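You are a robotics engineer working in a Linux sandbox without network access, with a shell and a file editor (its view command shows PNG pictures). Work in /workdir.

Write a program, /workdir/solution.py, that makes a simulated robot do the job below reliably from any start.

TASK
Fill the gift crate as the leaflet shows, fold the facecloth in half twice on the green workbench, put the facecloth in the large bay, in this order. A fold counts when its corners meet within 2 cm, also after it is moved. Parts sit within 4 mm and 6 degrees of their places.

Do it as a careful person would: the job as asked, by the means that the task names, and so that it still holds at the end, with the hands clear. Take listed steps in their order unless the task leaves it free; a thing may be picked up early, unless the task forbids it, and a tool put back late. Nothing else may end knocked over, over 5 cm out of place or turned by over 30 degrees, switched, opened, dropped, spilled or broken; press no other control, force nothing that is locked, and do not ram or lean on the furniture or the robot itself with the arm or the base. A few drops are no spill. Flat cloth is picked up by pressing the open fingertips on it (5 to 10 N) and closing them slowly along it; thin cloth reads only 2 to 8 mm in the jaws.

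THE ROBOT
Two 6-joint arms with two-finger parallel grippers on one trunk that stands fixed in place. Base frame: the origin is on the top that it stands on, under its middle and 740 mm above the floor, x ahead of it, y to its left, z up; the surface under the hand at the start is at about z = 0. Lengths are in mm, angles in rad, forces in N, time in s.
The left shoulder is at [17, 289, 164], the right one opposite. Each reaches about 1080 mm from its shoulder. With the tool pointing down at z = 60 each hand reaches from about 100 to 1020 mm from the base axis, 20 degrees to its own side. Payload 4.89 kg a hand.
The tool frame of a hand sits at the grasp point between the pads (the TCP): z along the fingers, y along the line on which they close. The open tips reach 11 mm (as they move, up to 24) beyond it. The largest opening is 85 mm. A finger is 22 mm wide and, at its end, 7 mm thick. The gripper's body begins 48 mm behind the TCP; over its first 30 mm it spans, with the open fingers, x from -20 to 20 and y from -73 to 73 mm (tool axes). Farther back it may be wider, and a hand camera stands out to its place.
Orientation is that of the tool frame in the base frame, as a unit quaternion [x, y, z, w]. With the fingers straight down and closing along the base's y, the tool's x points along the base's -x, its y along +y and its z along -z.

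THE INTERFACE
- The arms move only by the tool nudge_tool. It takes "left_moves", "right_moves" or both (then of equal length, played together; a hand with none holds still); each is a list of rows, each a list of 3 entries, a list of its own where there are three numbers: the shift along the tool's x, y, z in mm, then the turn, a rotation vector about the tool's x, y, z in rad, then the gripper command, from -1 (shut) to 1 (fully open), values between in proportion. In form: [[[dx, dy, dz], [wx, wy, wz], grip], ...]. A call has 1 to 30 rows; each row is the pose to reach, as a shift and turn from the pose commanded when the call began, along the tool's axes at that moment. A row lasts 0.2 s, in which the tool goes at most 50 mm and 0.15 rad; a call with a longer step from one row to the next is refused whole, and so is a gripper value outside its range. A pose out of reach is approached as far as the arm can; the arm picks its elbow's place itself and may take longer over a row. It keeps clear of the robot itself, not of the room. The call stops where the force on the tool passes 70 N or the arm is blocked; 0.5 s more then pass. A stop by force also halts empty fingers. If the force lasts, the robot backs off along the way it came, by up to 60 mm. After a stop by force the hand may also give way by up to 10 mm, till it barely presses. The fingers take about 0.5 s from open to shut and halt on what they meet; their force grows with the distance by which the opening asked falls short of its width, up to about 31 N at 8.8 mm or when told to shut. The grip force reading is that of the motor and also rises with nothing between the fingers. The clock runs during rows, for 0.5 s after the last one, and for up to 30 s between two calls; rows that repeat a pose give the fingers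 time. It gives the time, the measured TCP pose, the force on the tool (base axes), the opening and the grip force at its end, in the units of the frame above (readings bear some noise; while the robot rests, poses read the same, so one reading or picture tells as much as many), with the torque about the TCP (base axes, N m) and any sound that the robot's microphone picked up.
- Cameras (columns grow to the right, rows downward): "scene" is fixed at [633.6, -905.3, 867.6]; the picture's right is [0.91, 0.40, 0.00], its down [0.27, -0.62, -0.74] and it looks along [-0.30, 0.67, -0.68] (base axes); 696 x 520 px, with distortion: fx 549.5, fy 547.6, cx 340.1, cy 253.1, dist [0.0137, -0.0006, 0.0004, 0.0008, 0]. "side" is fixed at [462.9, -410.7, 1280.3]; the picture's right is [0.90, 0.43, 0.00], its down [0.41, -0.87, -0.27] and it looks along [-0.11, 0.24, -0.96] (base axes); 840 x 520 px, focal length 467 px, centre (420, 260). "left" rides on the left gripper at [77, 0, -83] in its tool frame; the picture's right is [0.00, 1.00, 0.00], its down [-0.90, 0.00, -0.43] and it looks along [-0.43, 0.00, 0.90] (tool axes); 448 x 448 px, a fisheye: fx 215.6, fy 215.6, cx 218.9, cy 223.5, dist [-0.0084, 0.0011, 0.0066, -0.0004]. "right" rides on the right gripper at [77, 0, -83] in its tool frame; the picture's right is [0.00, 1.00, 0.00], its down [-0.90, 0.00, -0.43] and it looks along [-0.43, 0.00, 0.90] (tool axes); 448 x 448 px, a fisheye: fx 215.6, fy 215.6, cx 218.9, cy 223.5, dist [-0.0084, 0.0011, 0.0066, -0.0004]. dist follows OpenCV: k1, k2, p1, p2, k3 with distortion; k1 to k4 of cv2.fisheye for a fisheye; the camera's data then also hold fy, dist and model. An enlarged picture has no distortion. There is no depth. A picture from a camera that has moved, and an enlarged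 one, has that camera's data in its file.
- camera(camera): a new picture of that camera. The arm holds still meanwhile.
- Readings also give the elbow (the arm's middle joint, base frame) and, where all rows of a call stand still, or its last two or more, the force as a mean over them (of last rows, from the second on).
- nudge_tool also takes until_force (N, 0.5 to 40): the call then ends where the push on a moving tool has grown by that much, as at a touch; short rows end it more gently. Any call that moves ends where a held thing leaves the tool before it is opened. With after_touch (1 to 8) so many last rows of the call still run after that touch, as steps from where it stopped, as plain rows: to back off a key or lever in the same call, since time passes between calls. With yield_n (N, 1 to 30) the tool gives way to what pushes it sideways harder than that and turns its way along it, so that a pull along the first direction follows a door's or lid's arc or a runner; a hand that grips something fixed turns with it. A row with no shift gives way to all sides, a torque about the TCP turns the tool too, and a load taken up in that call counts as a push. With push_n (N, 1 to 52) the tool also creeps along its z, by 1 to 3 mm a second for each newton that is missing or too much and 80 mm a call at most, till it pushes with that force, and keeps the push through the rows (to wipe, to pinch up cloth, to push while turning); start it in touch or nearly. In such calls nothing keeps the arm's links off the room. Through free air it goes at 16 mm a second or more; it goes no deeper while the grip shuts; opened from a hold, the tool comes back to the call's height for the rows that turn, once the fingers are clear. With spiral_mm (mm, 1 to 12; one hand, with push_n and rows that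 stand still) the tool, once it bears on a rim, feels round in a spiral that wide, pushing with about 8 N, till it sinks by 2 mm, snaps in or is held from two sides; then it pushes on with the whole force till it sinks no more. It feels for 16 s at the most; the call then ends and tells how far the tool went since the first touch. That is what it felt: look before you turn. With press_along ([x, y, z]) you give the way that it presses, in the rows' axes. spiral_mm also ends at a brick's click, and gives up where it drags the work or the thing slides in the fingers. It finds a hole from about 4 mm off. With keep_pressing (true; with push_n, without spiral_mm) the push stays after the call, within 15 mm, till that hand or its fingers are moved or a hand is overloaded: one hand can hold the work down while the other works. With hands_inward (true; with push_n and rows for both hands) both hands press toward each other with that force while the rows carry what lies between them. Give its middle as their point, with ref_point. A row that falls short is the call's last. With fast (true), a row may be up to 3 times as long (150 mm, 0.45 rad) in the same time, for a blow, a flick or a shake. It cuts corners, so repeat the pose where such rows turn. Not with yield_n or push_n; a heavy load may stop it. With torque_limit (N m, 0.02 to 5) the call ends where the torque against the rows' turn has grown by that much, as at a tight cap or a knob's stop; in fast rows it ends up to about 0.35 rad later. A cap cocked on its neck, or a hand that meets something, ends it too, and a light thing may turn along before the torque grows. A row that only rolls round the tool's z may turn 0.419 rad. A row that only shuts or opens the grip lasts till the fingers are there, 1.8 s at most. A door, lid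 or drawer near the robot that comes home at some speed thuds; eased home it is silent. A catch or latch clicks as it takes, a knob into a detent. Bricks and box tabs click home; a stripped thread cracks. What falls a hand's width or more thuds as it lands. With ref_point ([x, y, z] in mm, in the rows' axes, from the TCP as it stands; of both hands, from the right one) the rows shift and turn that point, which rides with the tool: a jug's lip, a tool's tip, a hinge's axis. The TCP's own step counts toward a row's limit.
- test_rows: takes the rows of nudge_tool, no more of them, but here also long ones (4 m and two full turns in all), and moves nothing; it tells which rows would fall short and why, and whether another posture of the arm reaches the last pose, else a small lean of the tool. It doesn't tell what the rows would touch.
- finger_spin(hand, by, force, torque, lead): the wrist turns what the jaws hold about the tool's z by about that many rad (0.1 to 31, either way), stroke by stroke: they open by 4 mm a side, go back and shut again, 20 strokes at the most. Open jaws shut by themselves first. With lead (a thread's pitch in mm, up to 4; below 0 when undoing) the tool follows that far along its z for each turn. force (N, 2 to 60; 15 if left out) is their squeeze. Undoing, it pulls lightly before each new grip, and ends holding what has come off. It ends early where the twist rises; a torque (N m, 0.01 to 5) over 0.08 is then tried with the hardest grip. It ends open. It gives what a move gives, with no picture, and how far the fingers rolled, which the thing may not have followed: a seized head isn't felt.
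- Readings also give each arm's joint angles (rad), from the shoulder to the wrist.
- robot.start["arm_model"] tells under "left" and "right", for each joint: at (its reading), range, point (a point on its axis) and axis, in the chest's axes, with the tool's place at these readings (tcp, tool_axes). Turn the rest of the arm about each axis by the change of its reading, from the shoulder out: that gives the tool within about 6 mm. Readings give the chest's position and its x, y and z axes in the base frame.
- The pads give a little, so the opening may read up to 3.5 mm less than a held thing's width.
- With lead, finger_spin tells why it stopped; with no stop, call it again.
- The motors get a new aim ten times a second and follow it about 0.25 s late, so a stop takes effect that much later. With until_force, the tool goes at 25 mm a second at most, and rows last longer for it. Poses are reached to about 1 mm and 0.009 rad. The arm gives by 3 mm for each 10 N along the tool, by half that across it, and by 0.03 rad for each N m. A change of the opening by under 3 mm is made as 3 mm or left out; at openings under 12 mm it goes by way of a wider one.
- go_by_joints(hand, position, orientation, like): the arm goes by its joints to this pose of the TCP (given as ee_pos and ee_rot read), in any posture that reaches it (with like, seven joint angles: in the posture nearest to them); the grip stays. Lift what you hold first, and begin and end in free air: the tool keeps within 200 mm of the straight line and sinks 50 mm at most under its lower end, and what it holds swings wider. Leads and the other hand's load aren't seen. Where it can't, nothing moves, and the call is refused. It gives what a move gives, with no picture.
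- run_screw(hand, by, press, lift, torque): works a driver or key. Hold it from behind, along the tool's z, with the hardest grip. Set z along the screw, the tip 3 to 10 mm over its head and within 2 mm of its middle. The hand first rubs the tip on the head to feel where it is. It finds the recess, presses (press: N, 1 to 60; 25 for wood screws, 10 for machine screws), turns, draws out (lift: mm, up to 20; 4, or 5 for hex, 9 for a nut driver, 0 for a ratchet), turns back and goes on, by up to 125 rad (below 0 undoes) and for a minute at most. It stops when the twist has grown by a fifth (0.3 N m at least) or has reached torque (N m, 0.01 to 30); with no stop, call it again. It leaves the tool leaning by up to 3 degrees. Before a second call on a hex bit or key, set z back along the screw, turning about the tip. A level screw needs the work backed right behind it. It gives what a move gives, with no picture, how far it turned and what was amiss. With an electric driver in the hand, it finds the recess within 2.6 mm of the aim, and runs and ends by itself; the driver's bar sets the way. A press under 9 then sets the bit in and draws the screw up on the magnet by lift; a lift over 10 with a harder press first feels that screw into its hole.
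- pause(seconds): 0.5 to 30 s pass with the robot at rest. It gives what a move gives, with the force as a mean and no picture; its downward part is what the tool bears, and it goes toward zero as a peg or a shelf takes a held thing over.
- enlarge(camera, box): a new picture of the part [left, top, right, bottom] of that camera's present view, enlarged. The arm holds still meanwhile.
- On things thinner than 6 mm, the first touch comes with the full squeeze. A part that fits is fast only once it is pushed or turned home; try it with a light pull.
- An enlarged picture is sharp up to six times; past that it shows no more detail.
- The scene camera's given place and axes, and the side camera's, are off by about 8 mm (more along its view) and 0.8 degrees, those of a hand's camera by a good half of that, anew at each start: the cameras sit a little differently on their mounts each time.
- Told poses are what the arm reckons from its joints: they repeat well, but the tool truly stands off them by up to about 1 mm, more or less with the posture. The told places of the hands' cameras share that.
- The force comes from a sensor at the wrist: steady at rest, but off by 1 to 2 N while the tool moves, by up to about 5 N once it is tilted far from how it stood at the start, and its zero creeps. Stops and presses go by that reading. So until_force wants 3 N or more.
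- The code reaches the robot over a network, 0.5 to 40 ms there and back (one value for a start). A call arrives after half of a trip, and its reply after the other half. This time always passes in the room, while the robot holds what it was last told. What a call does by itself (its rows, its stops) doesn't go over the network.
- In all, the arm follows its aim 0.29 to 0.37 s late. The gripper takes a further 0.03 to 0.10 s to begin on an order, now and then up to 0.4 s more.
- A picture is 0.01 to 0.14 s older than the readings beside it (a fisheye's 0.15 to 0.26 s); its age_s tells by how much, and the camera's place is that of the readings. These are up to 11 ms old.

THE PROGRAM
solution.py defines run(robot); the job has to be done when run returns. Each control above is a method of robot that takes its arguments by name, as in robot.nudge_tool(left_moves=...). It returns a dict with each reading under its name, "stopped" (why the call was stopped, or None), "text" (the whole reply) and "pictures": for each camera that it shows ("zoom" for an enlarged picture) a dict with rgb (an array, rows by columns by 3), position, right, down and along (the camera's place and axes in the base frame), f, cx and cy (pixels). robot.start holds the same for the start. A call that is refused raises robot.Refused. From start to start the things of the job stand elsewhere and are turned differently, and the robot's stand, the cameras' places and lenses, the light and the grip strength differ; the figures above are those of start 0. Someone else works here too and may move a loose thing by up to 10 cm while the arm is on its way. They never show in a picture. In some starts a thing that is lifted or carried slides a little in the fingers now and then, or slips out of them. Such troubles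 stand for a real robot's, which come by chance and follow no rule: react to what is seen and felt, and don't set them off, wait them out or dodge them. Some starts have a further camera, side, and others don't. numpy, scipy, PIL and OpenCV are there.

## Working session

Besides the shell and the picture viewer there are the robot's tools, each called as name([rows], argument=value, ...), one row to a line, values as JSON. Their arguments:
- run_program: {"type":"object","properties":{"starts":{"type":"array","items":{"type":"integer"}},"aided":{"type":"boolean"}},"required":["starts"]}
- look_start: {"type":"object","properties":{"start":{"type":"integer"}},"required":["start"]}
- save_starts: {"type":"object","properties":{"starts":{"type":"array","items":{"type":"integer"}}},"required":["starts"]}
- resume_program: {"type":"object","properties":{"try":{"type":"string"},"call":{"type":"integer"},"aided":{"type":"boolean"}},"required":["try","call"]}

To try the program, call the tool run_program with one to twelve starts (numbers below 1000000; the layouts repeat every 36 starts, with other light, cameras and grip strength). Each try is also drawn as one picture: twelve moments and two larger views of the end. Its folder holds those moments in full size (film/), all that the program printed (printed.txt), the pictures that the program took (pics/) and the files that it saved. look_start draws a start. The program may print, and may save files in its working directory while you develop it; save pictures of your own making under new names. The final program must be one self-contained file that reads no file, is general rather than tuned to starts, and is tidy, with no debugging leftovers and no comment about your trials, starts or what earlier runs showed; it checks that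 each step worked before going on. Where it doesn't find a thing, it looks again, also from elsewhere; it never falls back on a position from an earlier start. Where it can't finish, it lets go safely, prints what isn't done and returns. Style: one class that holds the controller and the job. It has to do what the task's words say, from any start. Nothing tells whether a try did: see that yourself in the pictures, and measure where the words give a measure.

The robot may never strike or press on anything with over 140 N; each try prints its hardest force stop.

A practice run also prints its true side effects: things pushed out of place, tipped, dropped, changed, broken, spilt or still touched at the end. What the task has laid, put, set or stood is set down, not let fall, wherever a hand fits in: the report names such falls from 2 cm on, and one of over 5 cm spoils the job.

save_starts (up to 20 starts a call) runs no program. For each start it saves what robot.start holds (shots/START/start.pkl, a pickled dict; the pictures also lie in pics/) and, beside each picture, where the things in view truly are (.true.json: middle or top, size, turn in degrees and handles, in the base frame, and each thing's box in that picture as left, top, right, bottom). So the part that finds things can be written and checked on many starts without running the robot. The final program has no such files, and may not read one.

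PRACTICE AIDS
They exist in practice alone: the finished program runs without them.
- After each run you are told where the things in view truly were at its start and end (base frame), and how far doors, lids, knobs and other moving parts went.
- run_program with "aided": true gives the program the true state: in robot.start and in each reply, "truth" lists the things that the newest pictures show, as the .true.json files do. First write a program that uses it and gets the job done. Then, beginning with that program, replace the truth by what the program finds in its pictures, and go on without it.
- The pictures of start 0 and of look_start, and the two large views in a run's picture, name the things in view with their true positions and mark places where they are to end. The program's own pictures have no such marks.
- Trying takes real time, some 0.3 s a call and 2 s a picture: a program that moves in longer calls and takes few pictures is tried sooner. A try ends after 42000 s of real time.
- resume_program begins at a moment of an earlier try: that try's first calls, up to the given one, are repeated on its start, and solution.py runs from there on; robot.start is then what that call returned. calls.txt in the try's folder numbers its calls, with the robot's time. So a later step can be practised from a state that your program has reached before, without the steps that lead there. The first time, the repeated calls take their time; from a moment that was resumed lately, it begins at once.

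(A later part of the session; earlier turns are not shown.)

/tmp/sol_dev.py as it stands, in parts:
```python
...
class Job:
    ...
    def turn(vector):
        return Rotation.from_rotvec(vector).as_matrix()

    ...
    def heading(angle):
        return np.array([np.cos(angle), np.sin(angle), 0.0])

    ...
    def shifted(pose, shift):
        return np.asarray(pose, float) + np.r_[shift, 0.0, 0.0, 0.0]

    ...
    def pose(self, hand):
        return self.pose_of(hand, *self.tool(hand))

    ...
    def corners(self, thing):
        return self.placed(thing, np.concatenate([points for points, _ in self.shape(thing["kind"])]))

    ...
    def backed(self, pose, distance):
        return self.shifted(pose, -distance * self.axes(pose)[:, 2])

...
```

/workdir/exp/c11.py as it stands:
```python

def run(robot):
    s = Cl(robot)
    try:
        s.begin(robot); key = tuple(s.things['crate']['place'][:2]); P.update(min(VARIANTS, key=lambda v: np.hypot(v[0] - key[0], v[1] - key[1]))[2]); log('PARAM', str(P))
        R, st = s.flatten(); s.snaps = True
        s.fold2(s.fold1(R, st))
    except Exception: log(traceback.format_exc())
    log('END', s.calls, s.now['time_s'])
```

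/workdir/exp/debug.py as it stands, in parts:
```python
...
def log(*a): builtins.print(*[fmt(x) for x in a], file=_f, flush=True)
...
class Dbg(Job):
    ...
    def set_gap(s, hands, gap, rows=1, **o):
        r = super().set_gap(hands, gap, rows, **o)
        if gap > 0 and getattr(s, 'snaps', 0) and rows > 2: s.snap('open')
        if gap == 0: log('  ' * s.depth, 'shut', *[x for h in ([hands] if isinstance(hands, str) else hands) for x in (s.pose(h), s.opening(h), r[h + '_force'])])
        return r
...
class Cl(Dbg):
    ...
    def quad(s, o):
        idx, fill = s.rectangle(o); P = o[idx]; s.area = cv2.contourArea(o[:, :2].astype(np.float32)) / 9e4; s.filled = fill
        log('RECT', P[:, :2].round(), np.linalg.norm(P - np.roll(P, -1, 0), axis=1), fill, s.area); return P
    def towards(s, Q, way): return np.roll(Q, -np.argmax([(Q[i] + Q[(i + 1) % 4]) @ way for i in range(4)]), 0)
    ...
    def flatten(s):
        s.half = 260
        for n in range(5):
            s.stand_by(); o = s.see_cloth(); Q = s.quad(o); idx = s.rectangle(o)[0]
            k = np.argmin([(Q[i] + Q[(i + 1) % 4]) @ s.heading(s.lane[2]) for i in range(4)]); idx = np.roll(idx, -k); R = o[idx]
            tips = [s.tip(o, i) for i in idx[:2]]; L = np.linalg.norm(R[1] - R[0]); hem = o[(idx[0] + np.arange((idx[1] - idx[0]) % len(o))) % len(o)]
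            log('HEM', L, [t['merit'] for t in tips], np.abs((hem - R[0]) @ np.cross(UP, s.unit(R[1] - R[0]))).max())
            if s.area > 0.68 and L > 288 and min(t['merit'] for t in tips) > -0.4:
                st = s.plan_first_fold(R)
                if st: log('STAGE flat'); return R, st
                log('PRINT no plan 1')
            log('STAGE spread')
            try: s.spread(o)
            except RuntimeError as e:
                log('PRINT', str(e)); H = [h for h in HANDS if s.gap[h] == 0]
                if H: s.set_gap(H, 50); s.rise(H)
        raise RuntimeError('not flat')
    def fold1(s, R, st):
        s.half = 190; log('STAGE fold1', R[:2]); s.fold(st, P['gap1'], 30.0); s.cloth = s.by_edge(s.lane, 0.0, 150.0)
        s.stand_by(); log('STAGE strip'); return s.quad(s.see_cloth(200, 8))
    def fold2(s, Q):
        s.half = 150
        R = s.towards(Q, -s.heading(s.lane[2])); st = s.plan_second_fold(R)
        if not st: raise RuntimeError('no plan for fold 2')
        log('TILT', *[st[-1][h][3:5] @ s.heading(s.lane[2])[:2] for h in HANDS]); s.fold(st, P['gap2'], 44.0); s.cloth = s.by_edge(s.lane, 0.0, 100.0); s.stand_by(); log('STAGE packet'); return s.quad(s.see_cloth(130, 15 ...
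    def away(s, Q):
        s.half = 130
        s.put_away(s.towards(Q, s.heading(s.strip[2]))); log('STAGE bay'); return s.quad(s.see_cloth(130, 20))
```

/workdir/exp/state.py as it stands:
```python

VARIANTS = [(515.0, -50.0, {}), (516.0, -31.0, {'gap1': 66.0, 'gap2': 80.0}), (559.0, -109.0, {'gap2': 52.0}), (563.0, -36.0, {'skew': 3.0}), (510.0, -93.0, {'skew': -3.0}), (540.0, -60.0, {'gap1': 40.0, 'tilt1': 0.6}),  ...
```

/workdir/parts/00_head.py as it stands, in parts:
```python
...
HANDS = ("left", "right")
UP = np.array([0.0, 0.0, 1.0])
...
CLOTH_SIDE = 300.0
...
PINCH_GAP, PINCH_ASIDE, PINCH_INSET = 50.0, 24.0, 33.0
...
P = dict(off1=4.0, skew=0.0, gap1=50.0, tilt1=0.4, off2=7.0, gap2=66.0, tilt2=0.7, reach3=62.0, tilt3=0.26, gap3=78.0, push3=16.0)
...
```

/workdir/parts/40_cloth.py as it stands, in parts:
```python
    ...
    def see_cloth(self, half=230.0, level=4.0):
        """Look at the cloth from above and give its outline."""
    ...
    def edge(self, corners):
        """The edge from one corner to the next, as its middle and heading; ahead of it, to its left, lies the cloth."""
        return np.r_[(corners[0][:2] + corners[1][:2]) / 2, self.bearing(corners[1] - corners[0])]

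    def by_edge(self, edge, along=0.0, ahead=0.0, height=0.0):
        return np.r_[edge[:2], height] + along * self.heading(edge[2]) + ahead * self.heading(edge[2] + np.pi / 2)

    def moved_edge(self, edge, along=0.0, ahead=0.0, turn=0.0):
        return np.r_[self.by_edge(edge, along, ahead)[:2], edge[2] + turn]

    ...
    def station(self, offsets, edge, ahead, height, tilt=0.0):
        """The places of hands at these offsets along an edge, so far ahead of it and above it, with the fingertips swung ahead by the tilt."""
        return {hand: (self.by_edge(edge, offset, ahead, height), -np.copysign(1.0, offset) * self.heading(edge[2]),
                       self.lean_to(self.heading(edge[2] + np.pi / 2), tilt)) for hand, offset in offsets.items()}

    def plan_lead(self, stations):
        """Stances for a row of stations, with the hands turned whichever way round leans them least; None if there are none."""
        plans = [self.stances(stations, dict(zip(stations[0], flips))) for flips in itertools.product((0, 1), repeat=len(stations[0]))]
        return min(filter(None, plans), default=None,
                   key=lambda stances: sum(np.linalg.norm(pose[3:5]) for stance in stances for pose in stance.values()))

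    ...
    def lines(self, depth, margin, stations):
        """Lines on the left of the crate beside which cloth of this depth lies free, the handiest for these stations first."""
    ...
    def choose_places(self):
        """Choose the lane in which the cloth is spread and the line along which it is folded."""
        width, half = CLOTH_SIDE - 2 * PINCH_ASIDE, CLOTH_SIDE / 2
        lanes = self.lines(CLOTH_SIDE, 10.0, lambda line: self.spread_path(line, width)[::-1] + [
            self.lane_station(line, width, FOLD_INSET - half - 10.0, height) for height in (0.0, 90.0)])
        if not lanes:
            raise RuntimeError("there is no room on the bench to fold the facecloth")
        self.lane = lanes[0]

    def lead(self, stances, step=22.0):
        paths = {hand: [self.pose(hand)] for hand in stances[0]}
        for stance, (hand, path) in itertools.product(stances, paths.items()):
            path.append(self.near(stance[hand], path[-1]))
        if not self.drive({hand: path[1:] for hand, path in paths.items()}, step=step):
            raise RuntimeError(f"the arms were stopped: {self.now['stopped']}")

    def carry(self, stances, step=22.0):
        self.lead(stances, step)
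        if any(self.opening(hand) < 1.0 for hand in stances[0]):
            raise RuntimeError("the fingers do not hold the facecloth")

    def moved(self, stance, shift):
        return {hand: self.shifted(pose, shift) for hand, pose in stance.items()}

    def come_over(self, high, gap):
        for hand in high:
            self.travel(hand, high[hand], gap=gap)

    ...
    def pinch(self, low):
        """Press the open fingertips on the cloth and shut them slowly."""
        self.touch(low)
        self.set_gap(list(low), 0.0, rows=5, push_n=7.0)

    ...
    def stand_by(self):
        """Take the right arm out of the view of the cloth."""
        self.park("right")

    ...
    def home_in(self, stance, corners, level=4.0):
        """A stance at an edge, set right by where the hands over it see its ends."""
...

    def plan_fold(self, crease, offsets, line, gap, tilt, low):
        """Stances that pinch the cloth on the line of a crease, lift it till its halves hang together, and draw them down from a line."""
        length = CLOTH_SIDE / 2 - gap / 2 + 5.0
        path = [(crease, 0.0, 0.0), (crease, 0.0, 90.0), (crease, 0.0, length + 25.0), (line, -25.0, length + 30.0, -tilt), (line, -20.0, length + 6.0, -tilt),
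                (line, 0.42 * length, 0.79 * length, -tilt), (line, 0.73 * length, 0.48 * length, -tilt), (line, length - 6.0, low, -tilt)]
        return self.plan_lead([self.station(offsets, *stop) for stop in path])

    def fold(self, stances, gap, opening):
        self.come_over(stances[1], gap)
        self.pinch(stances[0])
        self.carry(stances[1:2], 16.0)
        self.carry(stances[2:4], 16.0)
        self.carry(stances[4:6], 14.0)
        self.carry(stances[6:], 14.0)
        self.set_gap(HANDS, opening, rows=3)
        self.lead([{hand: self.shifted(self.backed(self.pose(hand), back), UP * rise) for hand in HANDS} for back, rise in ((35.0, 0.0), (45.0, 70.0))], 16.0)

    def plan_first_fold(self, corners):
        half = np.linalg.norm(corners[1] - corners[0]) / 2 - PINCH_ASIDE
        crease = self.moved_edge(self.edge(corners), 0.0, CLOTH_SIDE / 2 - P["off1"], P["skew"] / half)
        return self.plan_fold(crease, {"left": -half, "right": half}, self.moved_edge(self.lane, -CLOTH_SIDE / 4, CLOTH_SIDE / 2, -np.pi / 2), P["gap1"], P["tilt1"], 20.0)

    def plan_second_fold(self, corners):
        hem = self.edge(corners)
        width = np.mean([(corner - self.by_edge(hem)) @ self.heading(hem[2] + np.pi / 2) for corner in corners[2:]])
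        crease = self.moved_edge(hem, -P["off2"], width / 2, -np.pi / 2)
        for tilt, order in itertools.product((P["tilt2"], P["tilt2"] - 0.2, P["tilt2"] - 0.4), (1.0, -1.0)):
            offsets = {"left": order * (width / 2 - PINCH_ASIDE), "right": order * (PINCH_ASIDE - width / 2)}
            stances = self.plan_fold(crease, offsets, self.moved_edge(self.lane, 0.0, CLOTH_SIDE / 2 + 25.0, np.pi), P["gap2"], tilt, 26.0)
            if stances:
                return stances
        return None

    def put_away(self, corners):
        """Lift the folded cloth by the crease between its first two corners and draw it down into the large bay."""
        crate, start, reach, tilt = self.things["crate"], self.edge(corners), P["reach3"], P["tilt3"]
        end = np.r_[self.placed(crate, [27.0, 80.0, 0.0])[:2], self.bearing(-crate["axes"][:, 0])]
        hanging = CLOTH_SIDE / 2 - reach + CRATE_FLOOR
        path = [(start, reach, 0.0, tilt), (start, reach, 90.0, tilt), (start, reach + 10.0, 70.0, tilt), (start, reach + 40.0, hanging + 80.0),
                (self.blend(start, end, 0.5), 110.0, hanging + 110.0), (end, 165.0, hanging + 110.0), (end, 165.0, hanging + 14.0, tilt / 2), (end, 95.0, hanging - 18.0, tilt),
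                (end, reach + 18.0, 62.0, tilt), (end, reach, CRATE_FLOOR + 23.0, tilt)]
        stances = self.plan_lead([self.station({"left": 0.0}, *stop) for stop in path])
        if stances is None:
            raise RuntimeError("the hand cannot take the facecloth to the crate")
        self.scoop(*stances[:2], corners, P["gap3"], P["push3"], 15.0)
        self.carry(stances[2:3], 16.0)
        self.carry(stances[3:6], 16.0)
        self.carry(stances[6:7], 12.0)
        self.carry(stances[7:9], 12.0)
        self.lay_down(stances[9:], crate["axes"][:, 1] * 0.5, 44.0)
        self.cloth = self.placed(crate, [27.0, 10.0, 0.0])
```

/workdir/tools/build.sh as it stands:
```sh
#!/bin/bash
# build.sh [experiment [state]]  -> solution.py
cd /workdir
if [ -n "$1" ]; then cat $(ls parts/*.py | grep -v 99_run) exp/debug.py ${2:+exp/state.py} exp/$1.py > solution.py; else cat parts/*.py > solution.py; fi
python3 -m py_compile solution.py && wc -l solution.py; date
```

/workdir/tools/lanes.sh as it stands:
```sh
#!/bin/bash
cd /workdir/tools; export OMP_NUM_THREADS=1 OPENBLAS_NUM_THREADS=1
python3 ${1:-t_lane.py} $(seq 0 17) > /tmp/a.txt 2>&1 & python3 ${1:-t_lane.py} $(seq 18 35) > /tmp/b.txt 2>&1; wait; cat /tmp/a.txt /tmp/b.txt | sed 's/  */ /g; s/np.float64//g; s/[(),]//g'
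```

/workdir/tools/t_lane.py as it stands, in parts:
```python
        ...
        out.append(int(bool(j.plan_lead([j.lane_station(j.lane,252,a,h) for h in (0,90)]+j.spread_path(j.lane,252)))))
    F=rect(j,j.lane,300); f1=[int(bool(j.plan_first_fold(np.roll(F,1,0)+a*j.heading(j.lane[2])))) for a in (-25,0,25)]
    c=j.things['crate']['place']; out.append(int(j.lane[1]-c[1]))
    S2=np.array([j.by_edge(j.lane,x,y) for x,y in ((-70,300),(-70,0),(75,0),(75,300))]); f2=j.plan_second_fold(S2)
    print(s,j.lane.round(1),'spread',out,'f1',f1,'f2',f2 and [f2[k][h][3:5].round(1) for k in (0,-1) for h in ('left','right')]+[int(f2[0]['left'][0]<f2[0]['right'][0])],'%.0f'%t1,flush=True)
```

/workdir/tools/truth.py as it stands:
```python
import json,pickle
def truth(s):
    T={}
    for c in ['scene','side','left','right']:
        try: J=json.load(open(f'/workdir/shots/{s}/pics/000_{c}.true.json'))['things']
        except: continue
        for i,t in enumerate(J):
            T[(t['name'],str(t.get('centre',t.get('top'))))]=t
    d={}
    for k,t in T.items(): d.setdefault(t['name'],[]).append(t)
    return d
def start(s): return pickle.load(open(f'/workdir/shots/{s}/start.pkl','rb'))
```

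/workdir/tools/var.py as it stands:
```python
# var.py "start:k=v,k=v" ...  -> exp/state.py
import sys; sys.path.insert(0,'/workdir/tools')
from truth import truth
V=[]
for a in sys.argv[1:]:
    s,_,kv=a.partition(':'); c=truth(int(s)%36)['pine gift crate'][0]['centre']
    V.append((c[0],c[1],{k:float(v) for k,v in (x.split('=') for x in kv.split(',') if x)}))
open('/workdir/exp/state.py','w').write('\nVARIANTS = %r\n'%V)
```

```bash
cd /workdir && python3 - <<'E'
p='parts/40_cloth.py'; s=open(p).read()
a=s.index('    def plan_fold('); b=s.index('    def put_away(')
s=s[:a]+'''    def plan_fold(self, crease, offsets, line, gap, tilt, low):
        """Stances that pinch the cloth on the line of a crease, lift it till its halves hang together, and draw them down from a line.

        Layers shift against each other by as much as they are bent, so the hands tilt towards the way that the cloth will lie.
        """
        length = CLOTH_SIDE / 2 - gap / 2 + 5.0
        path = [(crease, 0.0, 0.0), (crease, 0.0, 90.0), (crease, 0.0, length + 25.0), (line, -25.0, length + 35.0, -tilt), (line, -20.0, length + 10.0, -tilt),
                (line, 0.42 * length, 0.8 * length, -tilt), (line, 0.75 * length, 0.52 * length, -tilt), (line, length - 4.0, low, -min(0.7 * tilt, 0.8))]
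        return self.plan_lead([self.station(offsets, *stop) for stop in path])

    def fold(self, stances, gap, opening, corners=None):
        self.come_over(stances[1], gap)
        low = stances[0] if corners is None else self.home_in(stances[0], corners)
        self.pinch(low)
        self.carry([self.moved(low, UP * 90.0)], 16.0)
        self.carry(stances[2:4], 16.0)
        self.carry(stances[4:6], 14.0)
        self.carry(stances[6:], 14.0)
        self.set_gap(list(low), opening, rows=3)
        self.lead([{hand: self.shifted(self.backed(self.pose(hand), back), UP * rise) for hand in low} for back, rise in ((35.0, 0.0), (45.0, 70.0))], 16.0)

    def plan_first_fold(self, corners):
        half = np.linalg.norm(corners[1] - corners[0]) / 2 - PINCH_ASIDE
        crease = self.moved_edge(self.edge(corners), 0.0, CLOTH_SIDE / 2 - P["off1"])
        line = self.moved_edge(self.lane, -140.0, CLOTH_SIDE / 2 + 5.0, -np.pi / 2)
        for tilt in np.arange(P["tilt1"], 0.1, -0.2):
            stances = self.plan_fold(crease, {"left": -half, "right": half}, line, P["gap1"], tilt, 20.0)
            if stances:
                return stances
        return None

    def plan_second_fold(self, outline, corners):
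        hem = self.edge(corners)
        local = (outline - self.by_edge(hem)) @ self.turn(UP * hem[2])
        width = np.median(local[(np.abs(local[:, 0]) < 60.0) & (local[:, 1] > 70.0), 1])
        sides = local[np.abs(local[:, 1] - width / 2) < 30.0, 0]
        middle = (np.median(sides[sides > 0.0]) + np.median(sides[sides < 0.0])) / 2
        crease = self.moved_edge(hem, middle - P["off2"], width / 2 + P["side2"], np.pi / 2)
        for tilt in np.arange(P["tilt2"], 0.6, -0.2):
            stances = self.plan_fold(crease, {"left": 0.0}, self.moved_edge(self.lane, 0.0, 90.0), P["gap2"], tilt, 26.0)
            if stances:
                return stances
        return None

'''+s[b:]
s=s.replace('''(end, 165.0, hanging + 110.0), (end, 165.0, hanging + 14.0, tilt / 2), (end, 95.0, hanging - 18.0, tilt),
                (end, reach + 18.0, 62.0, tilt), (end''','''(end, 165.0, hanging + 110.0), (end, 165.0, hanging + 14.0, tilt / 2 + P["trim3"]), (end, 95.0, hanging - 18.0, tilt + P["trim3"]),
                (end, reach + 18.0, 62.0, tilt + P["trim3"]), (end''')
s=s.replace("lanes = self.lines(CLOTH_SIDE, 10.0,","lanes = self.lines(CLOTH_SIDE, 15.0,")
open(p,'w').write(s)
p='parts/00_head.py'; s=open(p).read()
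import re
s=re.sub(r'P = dict\(.*\)','P = dict(off1=-1.0, gap1=50.0, tilt1=1.0, off2=0.0, side2=0.0, gap2=66.0, tilt2=1.3, reach3=62.0, tilt3=0.26, gap3=78.0, push3=16.0, trim3=0.0)',s)
open(p,'w').write(s)
p='exp/debug.py'; s=open(p).read()
s=s.replace("for n in range(5):","for n in range(7):").replace("s.area > 0.68","s.area > 0.81")
a=s.index("    def fold1(s")
s=s[:a]+'''    def fold1(s, R, st):
        s.half = 190; log('STAGE fold1', R[:2]); log('TILT', *[st[-2][h][3:5] @ np.cross(UP, s.heading(s.lane[2]))[:2] for h in HANDS]); s.fold(st, P['gap1'], 30.0, R); s.cloth = s.by_edge(s.lane, -60.0, 150.0)
        s.stand_by(); log('STAGE strip'); return s.see_cloth(200, 8)
    def fold2(s, o):
        s.half = 150
        R = s.towards(s.quad(o), -s.heading(s.lane[2])); st = s.plan_second_fold(o, R)
        if not st: raise RuntimeError('no plan for fold 2')
        s.fold(st, P['gap2'], 44.0); s.cloth = s.by_edge(s.lane, 0.0, 160.0); s.stand_by(); log('STAGE packet'); return s.quad(s.see_cloth(130, 15))
    def away(s, Q):
        s.half = 130
        s.put_away(s.towards(Q, s.heading(s.lane[2] + np.pi / 2))); log('STAGE bay'); return s.quad(s.see_cloth(130, 20))
'''
open(p,'w').write(s)
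p='exp/c11.py'; s=open(p).read()
s=s.replace("s.fold2(s.fold1(R, st))","s.away(s.fold2(s.fold1(R, st)))"); open(p,'w').write(s)
p='tools/t_lane.py'; s=open(p).read()
s=s.replace("f2=j.plan_second_fold(S2)","S2=S2-60*j.heading(j.lane[2]); f2=j.plan_second_fold(np.concatenate([np.linspace(a,b,50) for a,b in zip(S2,np.roll(S2,-1,0))]),S2)").replace("f2 and [f2[k][h][3:5].round(1) for k in (0,-1) for h in ('left','right')]+[int(f2[0]['left'][0]<f2[0]['right'][0])]","f2 and [f2[k]['left'][3:5].round(1) for k in (0,-2)]")
s=s.replace("f1=[int(bool(j.plan_first_fold(np.roll(F,1,0)+a*j.heading(j.lane[2])))) for a in (-25,0,25)]","f1=[(lambda st:st and round(st[-2]['left'][3:5]@np.cross(S.UP,j.heading(j.lane[2]))[:2],1))(j.plan_first_fold(np.roll(F,1,0)+a*j.heading(j.lane[2]))) for a in (0,)]")
open(p,'w').write(s)
E
timeout 570 tools/lanes.sh
```

```text
0 [460. 120. 0.] spread [1 1 170] f1 [0.8] f2 [array[0. 0.] array[-1.3 0. ]] 3
1 [440. 246. -0.4] spread [1 1 240] f1 [0.8] f2 [array[0. 0.] array[-1.2 0.5]] 5
2 [420. 154. -0.2] spread [1 1 185] f1 [0.8] f2 [array[0. 0.] array[-1.3 0.3]] 3
3 [480. 96. -0.2] spread [1 1 205] f1 [0.8] f2 [array[0. 0.] array[-1.3 0.3]] 6
4 [480. 263. -0.2] spread [1 1 205] f1 [0.8] f2 [array[0. 0.] array[-1.3 0.3]] 4
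8 [420. 174. -0.2] spread [1 1 210] f1 [1.0] f2 [array[0. 0.] array[-1.3 0.3]] 5
9 [440. 202. -0.2] spread [1 1 200] f1 [1.0] f2 [array[0. 0.] array[-1.3 0.3]] 3
10 [420. 246. -0.6] spread [1 0 250] f1 [0.8] f2 [array[0. 0.] array[-1.1 0.7]] 4
11 [400. 122. -0.2] spread [1 1 215] f1 [1.0] f2 [array[0. 0.] array[-1.3 0.3]] 3
12 [420. 173. -0.2] spread [1 1 210] f1 [1.0] f2 [array[0. 0.] array[-1.3 0.3]] 3
14 [420. 169. -0.2] spread [1 1 210] f1 [1.0] f2 [array[0. 0.] array[-1.3 0.3]] 3
15 [500. 196. 0.] spread [1 1 180] f1 [0.8] f2 [array[0. 0.] array[-1.3 0. ]] 5
16 [460. 183. -0.2] spread [1 1 205] f1 [1.0] f2 [array[0. 0.] array[-1.3 0.3]] 5
17 [420. 98. -0.4] spread [1 1 240] f1 [1.0] f2 [array[0. 0.] array[-1.2 0.5]] 5
18 [500. 192. 0.] spread [1 1 185] f1 [0.8] f2 [array[0. 0.] array[-1.3 0. ]] 5
19 [460. 218. -0.2] spread [1 1 225] f1 [1.0] f2 [array[0. 0.] array[-1.3 0.3]] 5
22 [460. 135. 0.] spread [1 1 195] f1 [0.8] f2 [array[0. 0.] array[-1.3 0. ]] 5
23 [460. 235. -0.2] spread [1 1 195] f1 [0.8] f2 [array[0. 0.] array[-1.3 0.3]] 3
24 [480. 165. 0.] spread [1 1 175] f1 [1.0] f2 [array[0. 0.] array[-1.3 0. ]] 5
25 [420. 166. -0.2] spread [1 1 210] f1 [1.0] f2 [array[0. 0.] array[-1.3 0.3]] 3
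26 [400. 170. -0.6] spread [1 1 265] f1 [1.0] f2 [array[0. 0.] array[-1.1 0.7]] 5
28 [440. 230. -0.4] spread [1 1 240] f1 [1.0] f2 [array[0. 0.] array[-1.2 0.5]] 5
29 [420. 117. -0.2] spread [1 1 205] f1 [1.0] f2 [array[0. 0.] array[-1.3 0.3]] 5
30 [420. 100. -0.2] spread [1 1 210] f1 [1.0] f2 [array[0. 0.] array[-1.3 0.3]] 3
31 [440. 236. -0.4] spread [1 1 225] f1 [1.0] f2 [array[0. 0.] array[-1.2 0.5]] 4
33 [420. 125. -0.2] spread [1 1 210] f1 [1.0] f2 [array[0. 0.] array[-1.3 0.3]] 5
34 [460. 189. -0.2] spread [1 1 205] f1 [1.0] f2 [array[0. 0.] array[-1.3 0.3]] 5
35 [480. 171. 0.] spread [1 1 175] f1 [0.8] f2 [array[0. 0.] array[-1.3 0. ]] 5
```

```bash
cd /workdir && python3 tools/var.py 0 1:gap2=80 2:trim3=.4 3:gap2=80,trim3=.4 4 8:gap2=80 9:trim3=.4 11:gap2=80,trim3=.4 12:gap1=58 22:gap1=58,gap2=80 && tools/build.sh c11 state
```

```text
1990 solution.py
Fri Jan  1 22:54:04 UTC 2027
```

run_program(starts=[0,1,2,3,4,8,9,11,12,22], aided=true)

```text
start 0: the program ran to its end; ended at 352 s after 161 calls; force stops 0; side effects: none; picture: runs/037_start0/film.png
truly, at the start (base frame, mm): pine gift crate middle [515.0, -50.0, 20.0], turned 90.0 degrees; long divider middle [558.0, -242.0, 26.0], turned -179.0 degrees; short divider middle [599.0, -290.0, 26.0], turned 90.0 degrees; short divider middle [533.0, -290.0, 26.0], turned 90.0 degrees; short divider middle [467.0, -290.0, 26.0], turned 90.0 degrees; short divider middle [401.0, -290.0, 26.0], turned 90.0 degrees; pink serum bottle middle [607.0, -397.0, 50.0], turned -24.0 degrees; teal toner flask middle [308.0, -471.0, 48.0], turned 42.0 degrees; orange sun lotion bottle middle [299.0, -379.0, 43.0], turned -149.0 degrees; purple night cream jar middle [397.0, -500.0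, 21.0], turned -3.0 degrees; blue cleanser bottle middle [550.0, -360.0, 47.0], turned 180.0 degrees; facecloth middle [432.0, 234.0, 25.0], its own corners [[378.0, 186.0, 3.0], [482.0, 209.0, 3.0], [506.0, 363.0, 3.0], [335.0, 197.0, 4.0]], 29% lying open; green workbench top [300.0, 30.0, 0.0], turned 90.0 degrees; large bay top [542.0, -50.0, 5.0], turned 90.0 degrees; board of gift parts middle [500.0, -330.0, 8.0], turned 90.0 degrees; gift set leaflet middle [212.0, -105.0, 133.0], turned 80.0 degrees
truly, at the end (base frame, mm): pine gift crate middle [515.0, -50.0, 20.0], turned 90.0 degrees; long divider middle [558.0, -242.0, 26.0], turned -179.0 degrees; short divider middle [599.0, -290.0, 26.0], turned 90.0 degrees; short divider middle [533.0, -290.0, 26.0], turned 90.0 degrees; short divider middle [467.0, -290.0, 26.0], turned 90.0 degrees; short divider middle [401.0, -290.0, 26.0], turned 90.0 degrees; pink serum bottle middle [607.0, -397.0, 50.0], turned -24.0 degrees; teal toner flask middle [308.0, -471.0, 48.0], turned 42.0 degrees; orange sun lotion bottle middle [299.0, -379.0, 43.0], turned -149.0 degrees; purple night cream jar middle [397.0, -500.0, 21.0], turned -3.0 degrees; blue cleanser bottle middle [550.0, -360.0, 47.0], turned 180.0 degrees; facecloth middle [543.0, -57.0, 19.0], its own corners [[490.0, -142.0, 15.0], [484.0, -136.0, 11.0], [471.0, -103.0, 9.0], [469.0, -121.0, 16.0]], 26% lying open; green workbench top [300.0, 30.0, 0.0], turned 90.0 degrees; large bay top [542.0, -50.0, 5.0], turned 90.0 degrees; gift set leaflet middle [212.0, -105.0, 133.0], turned 80.0 degrees; board of gift parts middle [500.0, -330.0, 8.0], turned 90.0 degrees

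start 1: the program ran to its end; ended at 361 s after 160 calls; force stops 0; side effects: none; picture: runs/037_start1/film.png
truly, at the start (base frame, mm): pine gift crate middle [558.0, 6.0, 20.0], turned 95.0 degrees; long divider middle [550.0, -183.0, 26.0], turned 180.0 degrees; short divider middle [649.0, -240.0, 26.0], turned 90.0 degrees; short divider middle [583.0, -240.0, 26.0], turned 90.0 degrees; short divider middle [517.0, -240.0, 26.0], turned 90.0 degrees; short divider middle [451.0, -240.0, 26.0], turned 90.0 degrees; pink serum bottle middle [649.0, -472.0, 42.0], turned 16.0 degrees; teal toner flask middle [743.0, -223.0, 48.0], turned -59.0 degrees; orange sun lotion bottle middle [569.0, -469.0, 20.0], turned 175.0 degrees; purple night cream jar middle [413.0, -454.0, 28.0], turned -86.0 degrees; blue cleanser bottle middle [600.0, -310.0, 47.0], turned -180.0 degrees; facecloth middle [524.0, 361.0, 23.0], its own corners [[501.0, 292.0, 3.0], [581.0, 358.0, 3.0], [535.0, 511.0, 3.0], [458.0, 282.0, 3.0]], 30% lying open; green workbench top [350.0, 80.0, 0.0], turned 90.0 degrees; large bay top [585.0, 8.0, 5.0], turned 95.0 degrees; board of gift parts middle [550.0, -280.0, 8.0], turned 90.0 degrees; gift set leaflet middle [236.0, -42.0, 133.0], turned 76.0 degrees
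truly, at the end (base frame, mm): pine gift crate middle [558.0, 6.0, 20.0], turned 95.0 degrees; long divider middle [550.0, -183.0, 26.0], turned 180.0 degrees; short divider middle [649.0, -240.0, 26.0], turned 90.0 degrees; short divider middle [583.0, -240.0, 26.0], turned 90.0 degrees; short divider middle [517.0, -240.0, 26.0], turned 90.0 degrees; short divider middle [451.0, -240.0, 26.0], turned 90.0 degrees; pink serum bottle middle [649.0, -472.0, 42.0], turned 16.0 degrees; teal toner flask middle [743.0, -223.0, 48.0], turned -59.0 degrees; orange sun lotion bottle middle [569.0, -469.0, 20.0], turned 175.0 degrees; purple night cream jar middle [413.0, -454.0, 28.0], turned -86.0 degrees; blue cleanser bottle middle [600.0, -310.0, 47.0], turned -180.0 degrees; facecloth middle [583.0, 9.0, 23.0], its own corners [[543.0, -81.0, 32.0], [523.0, -50.0, 11.0], [529.0, -36.0, 8.0], [523.0, -66.0, 29.0]], 25% lying open; green workbench top [350.0, 80.0, 0.0], turned 90.0 degrees; large bay top [585.0, 8.0, 5.0], turned 95.0 degrees; board of gift parts middle [550.0, -280.0, 8.0], turned 90.0 degrees

start 2: the program ran to its end; ended at 294 s after 143 calls; force stops 0; side effects: none; picture: runs/037_start2/film.png
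truly, at the start (base frame, mm): pine gift crate middle [516.0, -31.0, 20.0], turned 78.0 degrees; long divider middle [500.0, -233.0, 26.0], turned 180.0 degrees; short divider middle [599.0, -290.0, 26.0], turned 90.0 degrees; short divider middle [533.0, -290.0, 26.0], turned 90.0 degrees; short divider middle [467.0, -290.0, 26.0], turned 90.0 degrees; short divider middle [401.0, -290.0, 26.0], turned 90.0 degrees; pink serum bottle middle [299.0, -336.0, 19.0], turned 94.0 degrees; teal toner flask middle [572.0, -514.0, 48.0], turned 75.0 degrees; orange sun lotion bottle middle [667.0, -449.0, 43.0], turned 83.0 degrees; purple night cream jar middle [572.0, -428.0, 36.0], turned -107.0 degrees; blue cleanser bottle middle [550.0, -360.0, 47.0], turned -180.0 degrees; facecloth middle [513.0, 338.0, 25.0], its own corners [[485.0, 275.0, 6.0], [567.0, 337.0, 3.0], [532.0, 495.0, 3.0], [461.0, 271.0, 3.0]], 29% lying open; green workbench top [300.0, 30.0, 0.0], turned 90.0 degrees; large bay top [542.0, -37.0, 5.0], turned 78.0 degrees; board of gift parts middle [500.0, -330.0, 8.0], turned 90.0 degrees; gift set leaflet middle [189.0, -76.0, 133.0], turned 82.0 degrees
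truly, at the end (base frame, mm): pine gift crate middle [516.0, -31.0, 20.0], turned 78.0 degrees; long divider middle [500.0, -233.0, 26.0], turned 180.0 degrees; short divider middle [599.0, -290.0, 26.0], turned 90.0 degrees; short divider middle [533.0, -290.0, 26.0], turned 90.0 degrees; short divider middle [467.0, -290.0, 26.0], turned 90.0 degrees; short divider middle [401.0, -290.0, 26.0], turned 90.0 degrees; pink serum bottle middle [299.0, -336.0, 19.0], turned 94.0 degrees; teal toner flask middle [572.0, -514.0, 48.0], turned 75.0 degrees; orange sun lotion bottle middle [667.0, -449.0, 43.0], turned 83.0 degrees; purple night cream jar middle [572.0, -428.0, 36.0], turned -107.0 degrees; blue cleanser bottle middle [550.0, -360.0, 47.0], turned -180.0 degrees; facecloth middle [546.0, -43.0, 18.0], its own corners [[476.0, -91.0, 14.0], [503.0, -113.0, 13.0], [446.0, -94.0, 10.0], [452.0, -93.0, 17.0]], 30% lying open; green workbench top [300.0, 30.0, 0.0], turned 90.0 degrees; large bay top [542.0, -37.0, 5.0], turned 78.0 degrees; board of gift parts middle [500.0, -330.0, 8.0], turned 90.0 degrees; gift set leaflet middle [189.0, -76.0, 133.0], turned 82.0 degrees

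start 3: the program ran to its end; ended at 337 s after 159 calls; force stops 0; side effects: none; picture: runs/037_start3/film.png
truly, at the start (base frame, mm): pine gift crate middle [559.0, -109.0, 20.0], turned 86.0 degrees; long divider middle [550.0, -283.0, 26.0], turned 180.0 degrees; short divider middle [649.0, -340.0, 26.0], turned 90.0 degrees; short divider middle [583.0, -340.0, 26.0], turned 90.0 degrees; short divider middle [517.0, -340.0, 26.0], turned 90.0 degrees; short divider middle [451.0, -340.0, 26.0], turned 90.0 degrees; pink serum bottle middle [384.0, -299.0, 42.0], turned -180.0 degrees; teal toner flask middle [415.0, -533.0, 48.0], turned 8.0 degrees; orange sun lotion bottle middle [718.0, -316.0, 43.0], turned 166.0 degrees; purple night cream jar middle [629.0, -552.0, 28.0], turned -175.0 degrees; blue cleanser bottle middle [600.0, -410.0, 47.0], turned -180.0 degrees; facecloth middle [523.0, 285.0, 25.0], its own corners [[519.0, 210.0, 3.0], [574.0, 295.0, 3.0], [490.0, 437.0, 3.0], [495.0, 206.0, 3.0]], 29% lying open; green workbench top [350.0, -20.0, 0.0], turned 90.0 degrees; large bay top [586.0, -111.0, 5.0], turned 86.0 degrees; board of gift parts middle [550.0, -380.0, 8.0], turned 90.0 degrees; gift set leaflet middle [222.0, -118.0, 133.0], turned 82.0 degrees
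truly, at the end (base frame, mm): pine gift crate middle [559.0, -109.0, 20.0], turned 86.0 degrees; long divider middle [550.0, -283.0, 26.0], turned 180.0 degrees; short divider middle [649.0, -340.0, 26.0], turned 90.0 degrees; short divider middle [583.0, -340.0, 26.0], turned 90.0 degrees; short divider middle [517.0, -340.0, 26.0], turned 90.0 degrees; short divider middle [451.0, -340.0, 26.0], turned 90.0 degrees; pink serum bottle middle [384.0, -299.0, 42.0], turned -180.0 degrees; teal toner flask middle [415.0, -533.0, 48.0], turned 8.0 degrees; orange sun lotion bottle middle [718.0, -316.0, 43.0], turned 166.0 degrees; purple night cream jar middle [629.0, -552.0, 28.0], turned -175.0 degrees; blue cleanser bottle middle [600.0, -410.0, 47.0], turned -180.0 degrees; facecloth middle [596.0, -117.0, 18.0], its own corners [[551.0, -195.0, 21.0], [537.0, -197.0, 17.0], [512.0, -185.0, 12.0], [541.0, -187.0, 23.0]], 28% lying open; green workbench top [350.0, -20.0, 0.0], turned 90.0 degrees; large bay top [586.0, -111.0, 5.0], turned 86.0 degrees; board of gift parts middle [550.0, -380.0, 8.0], turned 90.0 degrees; gift set leaflet middle [222.0, -118.0, 133.0], turned 82.0 degrees

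start 4: the program ran to its end; ended at 380 s after 162 calls; force stops 0; side effects: none; picture: runs/037_start4/film.png
truly, at the start (base frame, mm): pine gift crate middle [554.0, 58.0, 20.0], turned 89.0 degrees; long divider middle [550.0, -133.0, 26.0], turned 180.0 degrees; short divider middle [649.0, -190.0, 26.0], turned 90.0 degrees; short divider middle [583.0, -190.0, 26.0], turned 90.0 degrees; short divider middle [517.0, -190.0, 26.0], turned 90.0 degrees; short divider middle [451.0, -190.0, 26.0], turned 90.0 degrees; pink serum bottle middle [519.0, -402.0, 42.0], turned 133.0 degrees; teal toner flask middle [665.0, -301.0, 56.0], turned 161.0 degrees; orange sun lotion bottle middle [649.0, -413.0, 43.0], turned -71.0 degrees; purple night cream jar middle [316.0, -283.0, 28.0], turned 38.0 degrees; blue cleanser bottle middle [600.0, -260.0, 47.0], turned 180.0 degrees; facecloth middle [524.0, 447.0, 25.0], its own corners [[507.0, 374.0, 3.0], [570.0, 452.0, 3.0], [510.0, 599.0, 3.0], [492.0, 371.0, 3.0]], 29% lying open; green workbench top [350.0, 130.0, 0.0], turned 90.0 degrees; large bay top [581.0, 57.0, 5.0], turned 89.0 degrees; board of gift parts middle [550.0, -230.0, 8.0], turned 90.0 degrees; gift set leaflet middle [235.0, 39.0, 133.0], turned 82.0 degrees
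truly, at the end (base frame, mm): pine gift crate middle [554.0, 58.0, 20.0], turned 89.0 degrees; long divider middle [550.0, -133.0, 26.0], turned 180.0 degrees; short divider middle [649.0, -190.0, 26.0], turned 90.0 degrees; short divider middle [583.0, -190.0, 26.0], turned 90.0 degrees; short divider middle [517.0, -190.0, 26.0], turned 90.0 degrees; short divider middle [451.0, -190.0, 26.0], turned 90.0 degrees; pink serum bottle middle [519.0, -402.0, 42.0], turned 133.0 degrees; teal toner flask middle [665.0, -301.0, 56.0], turned 161.0 degrees; orange sun lotion bottle middle [649.0, -413.0, 43.0], turned -71.0 degrees; purple night cream jar middle [316.0, -283.0, 28.0], turned 38.0 degrees; blue cleanser bottle middle [600.0, -260.0, 47.0], turned 180.0 degrees; facecloth middle [580.0, 44.0, 22.0], its own corners [[541.0, 35.0, 8.0], [504.0, -17.0, 8.0], [522.0, -23.0, 22.0], [539.0, -35.0, 14.0]], 26% lying open; green workbench top [350.0, 130.0, 0.0], turned 90.0 degrees; large bay top [581.0, 57.0, 5.0], turned 89.0 degrees

start 8: the program ran to its end; ended at 281 s after 131 calls; force stops 0; side effects: none; picture: runs/037_start8/film.png
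truly, at the start (base frame, mm): pine gift crate middle [563.0, -36.0, 20.0], turned 83.0 degrees; long divider middle [550.0, -233.0, 26.0], turned 180.0 degrees; short divider middle [649.0, -290.0, 26.0], turned 90.0 degrees; short divider middle [583.0, -290.0, 26.0], turned 90.0 degrees; short divider middle [517.0, -290.0, 26.0], turned 90.0 degrees; short divider middle [451.0, -290.0, 26.0], turned 90.0 degrees; pink serum bottle middle [583.0, -492.0, 42.0], turned -23.0 degrees; teal toner flask middle [331.0, -470.0, 48.0], turned 88.0 degrees; orange sun lotion bottle middle [682.0, -504.0, 43.0], turned -155.0 degrees; purple night cream jar middle [719.0, -374.0, 28.0], turned -167.0 degrees; blue cleanser bottle middle [600.0, -360.0, 47.0], turned -180.0 degrees; facecloth middle [465.0, 332.0, 26.0], its own corners [[434.0, 271.0, 3.0], [517.0, 334.0, 3.0], [495.0, 487.0, 3.0], [417.0, 268.0, 3.0]], 30% lying open; green workbench top [350.0, 30.0, 0.0], turned 90.0 degrees; large bay top [590.0, -39.0, 5.0], turned 83.0 degrees; board of gift parts middle [550.0, -330.0, 8.0], turned 90.0 degrees; gift set leaflet middle [212.0, -115.0, 133.0], turned 86.0 degrees
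truly, at the end (base frame, mm): pine gift crate middle [563.0, -36.0, 20.0], turned 83.0 degrees; long divider middle [550.0, -233.0, 26.0], turned 180.0 degrees; short divider middle [649.0, -290.0, 26.0], turned 90.0 degrees; short divider middle [583.0, -290.0, 26.0], turned 90.0 degrees; short divider middle [517.0, -290.0, 26.0], turned 90.0 degrees; short divider middle [451.0, -290.0, 26.0], turned 90.0 degrees; pink serum bottle middle [583.0, -492.0, 42.0], turned -23.0 degrees; teal toner flask middle [331.0, -470.0, 48.0], turned 88.0 degrees; orange sun lotion bottle middle [682.0, -504.0, 43.0], turned -155.0 degrees; purple night cream jar middle [719.0, -374.0, 28.0], turned -167.0 degrees; blue cleanser bottle middle [600.0, -360.0, 47.0], turned -180.0 degrees; facecloth middle [601.0, -40.0, 19.0], its own corners [[546.0, -108.0, 20.0], [553.0, -110.0, 14.0], [496.0, -92.0, 15.0], [523.0, -102.0, 15.0]], 28% lying open; green workbench top [350.0, 30.0, 0.0], turned 90.0 degrees; large bay top [590.0, -39.0, 5.0], turned 83.0 degrees; board of gift parts middle [550.0, -330.0, 8.0], turned 90.0 degrees

start 9: the program ran to its end; ended at 219 s after 116 calls; force stops 0; side effects: none; picture: runs/037_start9/film.png
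truly, at the start (base frame, mm): pine gift crate middle [501.0, 2.0, 20.0], turned 93.0 degrees; long divider middle [485.0, -146.0, 13.0], turned 3.0 degrees; short divider middle [601.0, -235.0, 26.0], turned 91.0 degrees; short divider middle [535.0, -235.0, 26.0], turned 91.0 degrees; short divider middle [469.0, -236.0, 26.0], turned 91.0 degrees; short divider middle [403.0, -236.0, 26.0], turned 91.0 degrees; pink serum bottle middle [399.0, -454.0, 42.0], turned -111.0 degrees; teal toner flask middle [269.0, -316.0, 48.0], turned -173.0 degrees; orange sun lotion bottle middle [520.0, -465.0, 43.0], turned 135.0 degrees; purple night cream jar middle [630.0, -435.0, 28.0], turned 115.0 degrees; blue cleanser bottle middle [553.0, -305.0, 47.0], turned -179.0 degrees; facecloth middle [430.0, 373.0, 23.0], its own corners [[376.0, 327.0, 3.0], [478.0, 349.0, 3.0], [503.0, 503.0, 3.0], [316.0, 351.0, 3.0]], 32% lying open; green workbench top [300.0, 80.0, 0.0], turned 90.0 degrees; large bay top [528.0, 4.0, 5.0], turned 93.0 degrees; board of gift parts middle [502.0, -275.0, 8.0], turned 91.0 degrees; gift set leaflet middle [198.0, -50.0, 133.0], turned 93.0 degrees
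truly, at the end (base frame, mm): pine gift crate middle [501.0, 2.0, 20.0], turned 93.0 degrees; long divider middle [485.0, -146.0, 13.0], turned 3.0 degrees; short divider middle [601.0, -235.0, 26.0], turned 91.0 degrees; short divider middle [535.0, -235.0, 26.0], turned 91.0 degrees; short divider middle [469.0, -236.0, 26.0], turned 91.0 degrees; short divider middle [403.0, -236.0, 26.0], turned 91.0 degrees; pink serum bottle middle [399.0, -454.0, 42.0], turned -111.0 degrees; teal toner flask middle [269.0, -316.0, 48.0], turned -173.0 degrees; orange sun lotion bottle middle [520.0, -465.0, 43.0], turned 135.0 degrees; purple night cream jar middle [630.0, -435.0, 28.0], turned 115.0 degrees; blue cleanser bottle middle [553.0, -305.0, 47.0], turned -179.0 degrees; facecloth middle [529.0, -5.0, 19.0], its own corners [[462.0, -66.0, 32.0], [484.0, -27.0, 8.0], [449.0, -69.0, 8.0], [474.0, -75.0, 28.0]], 27% lying open; green workbench top [300.0, 80.0, 0.0], turned 90.0 degrees; large bay top [528.0, 4.0, 5.0], turned 93.0 degrees; board of gift parts middle [502.0, -275.0, 8.0], turned 91.0 degrees

start 11: the program ran to its end; ended at 387 s after 175 calls; force stops 0; side effects: none; picture: runs/037_start11/film.png
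truly, at the start (base frame, mm): pine gift crate middle [510.0, -93.0, 20.0], turned 95.0 degrees; long divider middle [500.0, -283.0, 26.0], turned 180.0 degrees; short divider middle [599.0, -340.0, 26.0], turned 90.0 degrees; short divider middle [533.0, -340.0, 26.0], turned 90.0 degrees; short divider middle [467.0, -340.0, 26.0], turned 90.0 degrees; short divider middle [401.0, -340.0, 26.0], turned 90.0 degrees; pink serum bottle middle [658.0, -358.0, 42.0], turned -135.0 degrees; teal toner flask middle [465.0, -574.0, 20.0], turned 0.0 degrees; orange sun lotion bottle middle [287.0, -401.0, 20.0], turned -86.0 degrees; purple night cream jar middle [374.0, -485.0, 36.0], turned 116.0 degrees; blue cleanser bottle middle [550.0, -410.0, 47.0], turned -180.0 degrees; facecloth middle [451.0, 310.0, 26.0], its own corners [[427.0, 243.0, 3.0], [502.0, 316.0, 3.0], [451.0, 466.0, 3.0], [414.0, 241.0, 3.0]], 28% lying open; green workbench top [300.0, -20.0, 0.0], turned 90.0 degrees; large bay top [537.0, -91.0, 5.0], turned 95.0 degrees; board of gift parts middle [500.0, -380.0, 8.0], turned 90.0 degrees; gift set leaflet middle [188.0, -118.0, 133.0], turned 96.0 degrees
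truly, at the end (base frame, mm): pine gift crate middle [510.0, -93.0, 20.0], turned 95.0 degrees; long divider middle [500.0, -283.0, 26.0], turned 180.0 degrees; short divider middle [599.0, -340.0, 26.0], turned 90.0 degrees; short divider middle [533.0, -340.0, 26.0], turned 90.0 degrees; short divider middle [467.0, -340.0, 26.0], turned 90.0 degrees; short divider middle [401.0, -340.0, 26.0], turned 90.0 degrees; pink serum bottle middle [658.0, -358.0, 42.0], turned -135.0 degrees; teal toner flask middle [465.0, -574.0, 20.0], turned 0.0 degrees; orange sun lotion bottle middle [287.0, -401.0, 20.0], turned -86.0 degrees; purple night cream jar middle [374.0, -485.0, 36.0], turned 116.0 degrees; blue cleanser bottle middle [550.0, -410.0, 47.0], turned -180.0 degrees; facecloth middle [538.0, -92.0, 18.0], its own corners [[472.0, -161.0, 25.0], [481.0, -162.0, 8.0], [475.0, -176.0, 15.0], [485.0, -177.0, 19.0]], 26% lying open; green workbench top [300.0, -20.0, 0.0], turned 90.0 degrees; large bay top [537.0, -91.0, 5.0], turned 95.0 degrees; board of gift parts middle [500.0, -380.0, 8.0], turned 90.0 degrees

start 12: the program ran to its end; ended at 265 s after 131 calls; force stops 0; side effects: none; picture: runs/037_start12/film.png
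truly, at the start (base frame, mm): pine gift crate middle [494.0, -37.0, 20.0], turned 90.0 degrees; long divider middle [666.0, -150.0, 18.0], turned 87.0 degrees; short divider middle [599.0, -290.0, 26.0], turned 90.0 degrees; short divider middle [533.0, -290.0, 26.0], turned 90.0 degrees; short divider middle [467.0, -290.0, 26.0], turned 90.0 degrees; short divider middle [401.0, -290.0, 26.0], turned 90.0 degrees; pink serum bottle middle [271.0, -334.0, 42.0], turned -158.0 degrees; teal toner flask middle [483.0, -362.0, 56.0], turned -149.0 degrees; orange sun lotion bottle middle [497.0, -503.0, 43.0], turned 52.0 degrees; purple night cream jar middle [222.0, -421.0, 28.0], turned -55.0 degrees; blue cleanser bottle middle [550.0, -360.0, 47.0], turned -180.0 degrees; facecloth middle [453.0, 342.0, 25.0], its own corners [[407.0, 288.0, 3.0], [499.0, 324.0, 3.0], [508.0, 479.0, 3.0], [377.0, 290.0, 3.0]], 28% lying open; green workbench top [300.0, 30.0, 0.0], turned 90.0 degrees; large bay top [521.0, -37.0, 5.0], turned 90.0 degrees; board of gift parts middle [500.0, -330.0, 8.0], turned 90.0 degrees; gift set leaflet middle [197.0, -71.0, 133.0], turned 88.0 degrees
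truly, at the end (base frame, mm): pine gift crate middle [494.0, -37.0, 20.0], turned 90.0 degrees; long divider middle [666.0, -150.0, 18.0], turned 87.0 degrees; short divider middle [599.0, -290.0, 26.0], turned 90.0 degrees; short divider middle [533.0, -290.0, 26.0], turned 90.0 degrees; short divider middle [467.0, -290.0, 26.0], turned 90.0 degrees; short divider middle [401.0, -290.0, 26.0], turned 90.0 degrees; pink serum bottle middle [271.0, -334.0, 42.0], turned -158.0 degrees; teal toner flask middle [483.0, -362.0, 56.0], turned -149.0 degrees; orange sun lotion bottle middle [497.0, -503.0, 43.0], turned 52.0 degrees; purple night cream jar middle [222.0, -421.0, 28.0], turned -55.0 degrees; blue cleanser bottle middle [550.0, -360.0, 47.0], turned -180.0 degrees; facecloth middle [521.0, -34.0, 22.0], its own corners [[498.0, -101.0, 17.0], [499.0, -101.0, 11.0], [433.0, -107.0, 10.0], [408.0, -74.0, 8.0]], 27% lying open; green workbench top [300.0, 30.0, 0.0], turned 90.0 degrees; large bay top [521.0, -37.0, 5.0], turned 90.0 degrees; gift set leaflet middle [197.0, -71.0, 133.0], turned 88.0 degrees; board of gift parts middle [500.0, -330.0, 8.0], turned 90.0 degrees

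start 22: the program ran to its end; ended at 267 s after 129 calls; force stops 0; side effects: none; picture: runs/037_start22/film.png
truly, at the start (base frame, mm): pine gift crate middle [540.0, -60.0, 20.0], turned 90.0 degrees; long divider middle [550.0, -233.0, 26.0], turned 180.0 degrees; short divider middle [649.0, -290.0, 26.0], turned 90.0 degrees; short divider middle [583.0, -290.0, 26.0], turned 90.0 degrees; short divider middle [517.0, -290.0, 26.0], turned 90.0 degrees; short divider middle [451.0, -290.0, 26.0], turned 90.0 degrees; pink serum bottle middle [374.0, -372.0, 42.0], turned -8.0 degrees; teal toner flask middle [532.0, -525.0, 48.0], turned 14.0 degrees; orange sun lotion bottle middle [637.0, -492.0, 43.0], turned -173.0 degrees; purple night cream jar middle [361.0, -504.0, 28.0], turned 62.0 degrees; blue cleanser bottle middle [600.0, -360.0, 47.0], turned -180.0 degrees; facecloth middle [436.0, 255.0, 26.0], its own corners [[393.0, 203.0, 5.0], [486.0, 247.0, 3.0], [484.0, 405.0, 3.0], [382.0, 199.0, 3.0]], 28% lying open; green workbench top [350.0, 30.0, 0.0], turned 90.0 degrees; large bay top [567.0, -60.0, 5.0], turned 90.0 degrees; board of gift parts middle [550.0, -330.0, 8.0], turned 90.0 degrees; gift set leaflet middle [223.0, -109.0, 133.0], turned 83.0 degrees
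truly, at the end (base frame, mm): pine gift crate middle [540.0, -60.0, 20.0], turned 90.0 degrees; long divider middle [550.0, -233.0, 26.0], turned 180.0 degrees; short divider middle [649.0, -290.0, 26.0], turned 90.0 degrees; short divider middle [583.0, -290.0, 26.0], turned 90.0 degrees; short divider middle [517.0, -290.0, 26.0], turned 90.0 degrees; short divider middle [451.0, -290.0, 26.0], turned 90.0 degrees; pink serum bottle middle [374.0, -372.0, 42.0], turned -8.0 degrees; teal toner flask middle [532.0, -525.0, 48.0], turned 14.0 degrees; orange sun lotion bottle middle [637.0, -492.0, 43.0], turned -173.0 degrees; purple night cream jar middle [361.0, -504.0, 28.0], turned 62.0 degrees; blue cleanser bottle middle [600.0, -360.0, 47.0], turned -180.0 degrees; facecloth middle [578.0, -63.0, 18.0], its own corners [[534.0, -132.0, 13.0], [552.0, -137.0, 8.0], [491.0, -129.0, 8.0], [491.0, -137.0, 13.0]], 30% lying open; green workbench top [350.0, 30.0, 0.0], turned 90.0 degrees; large bay top [567.0, -60.0, 5.0], turned 90.0 degrees; board of gift parts middle [550.0, -330.0, 8.0], turned 90.0 degrees
```

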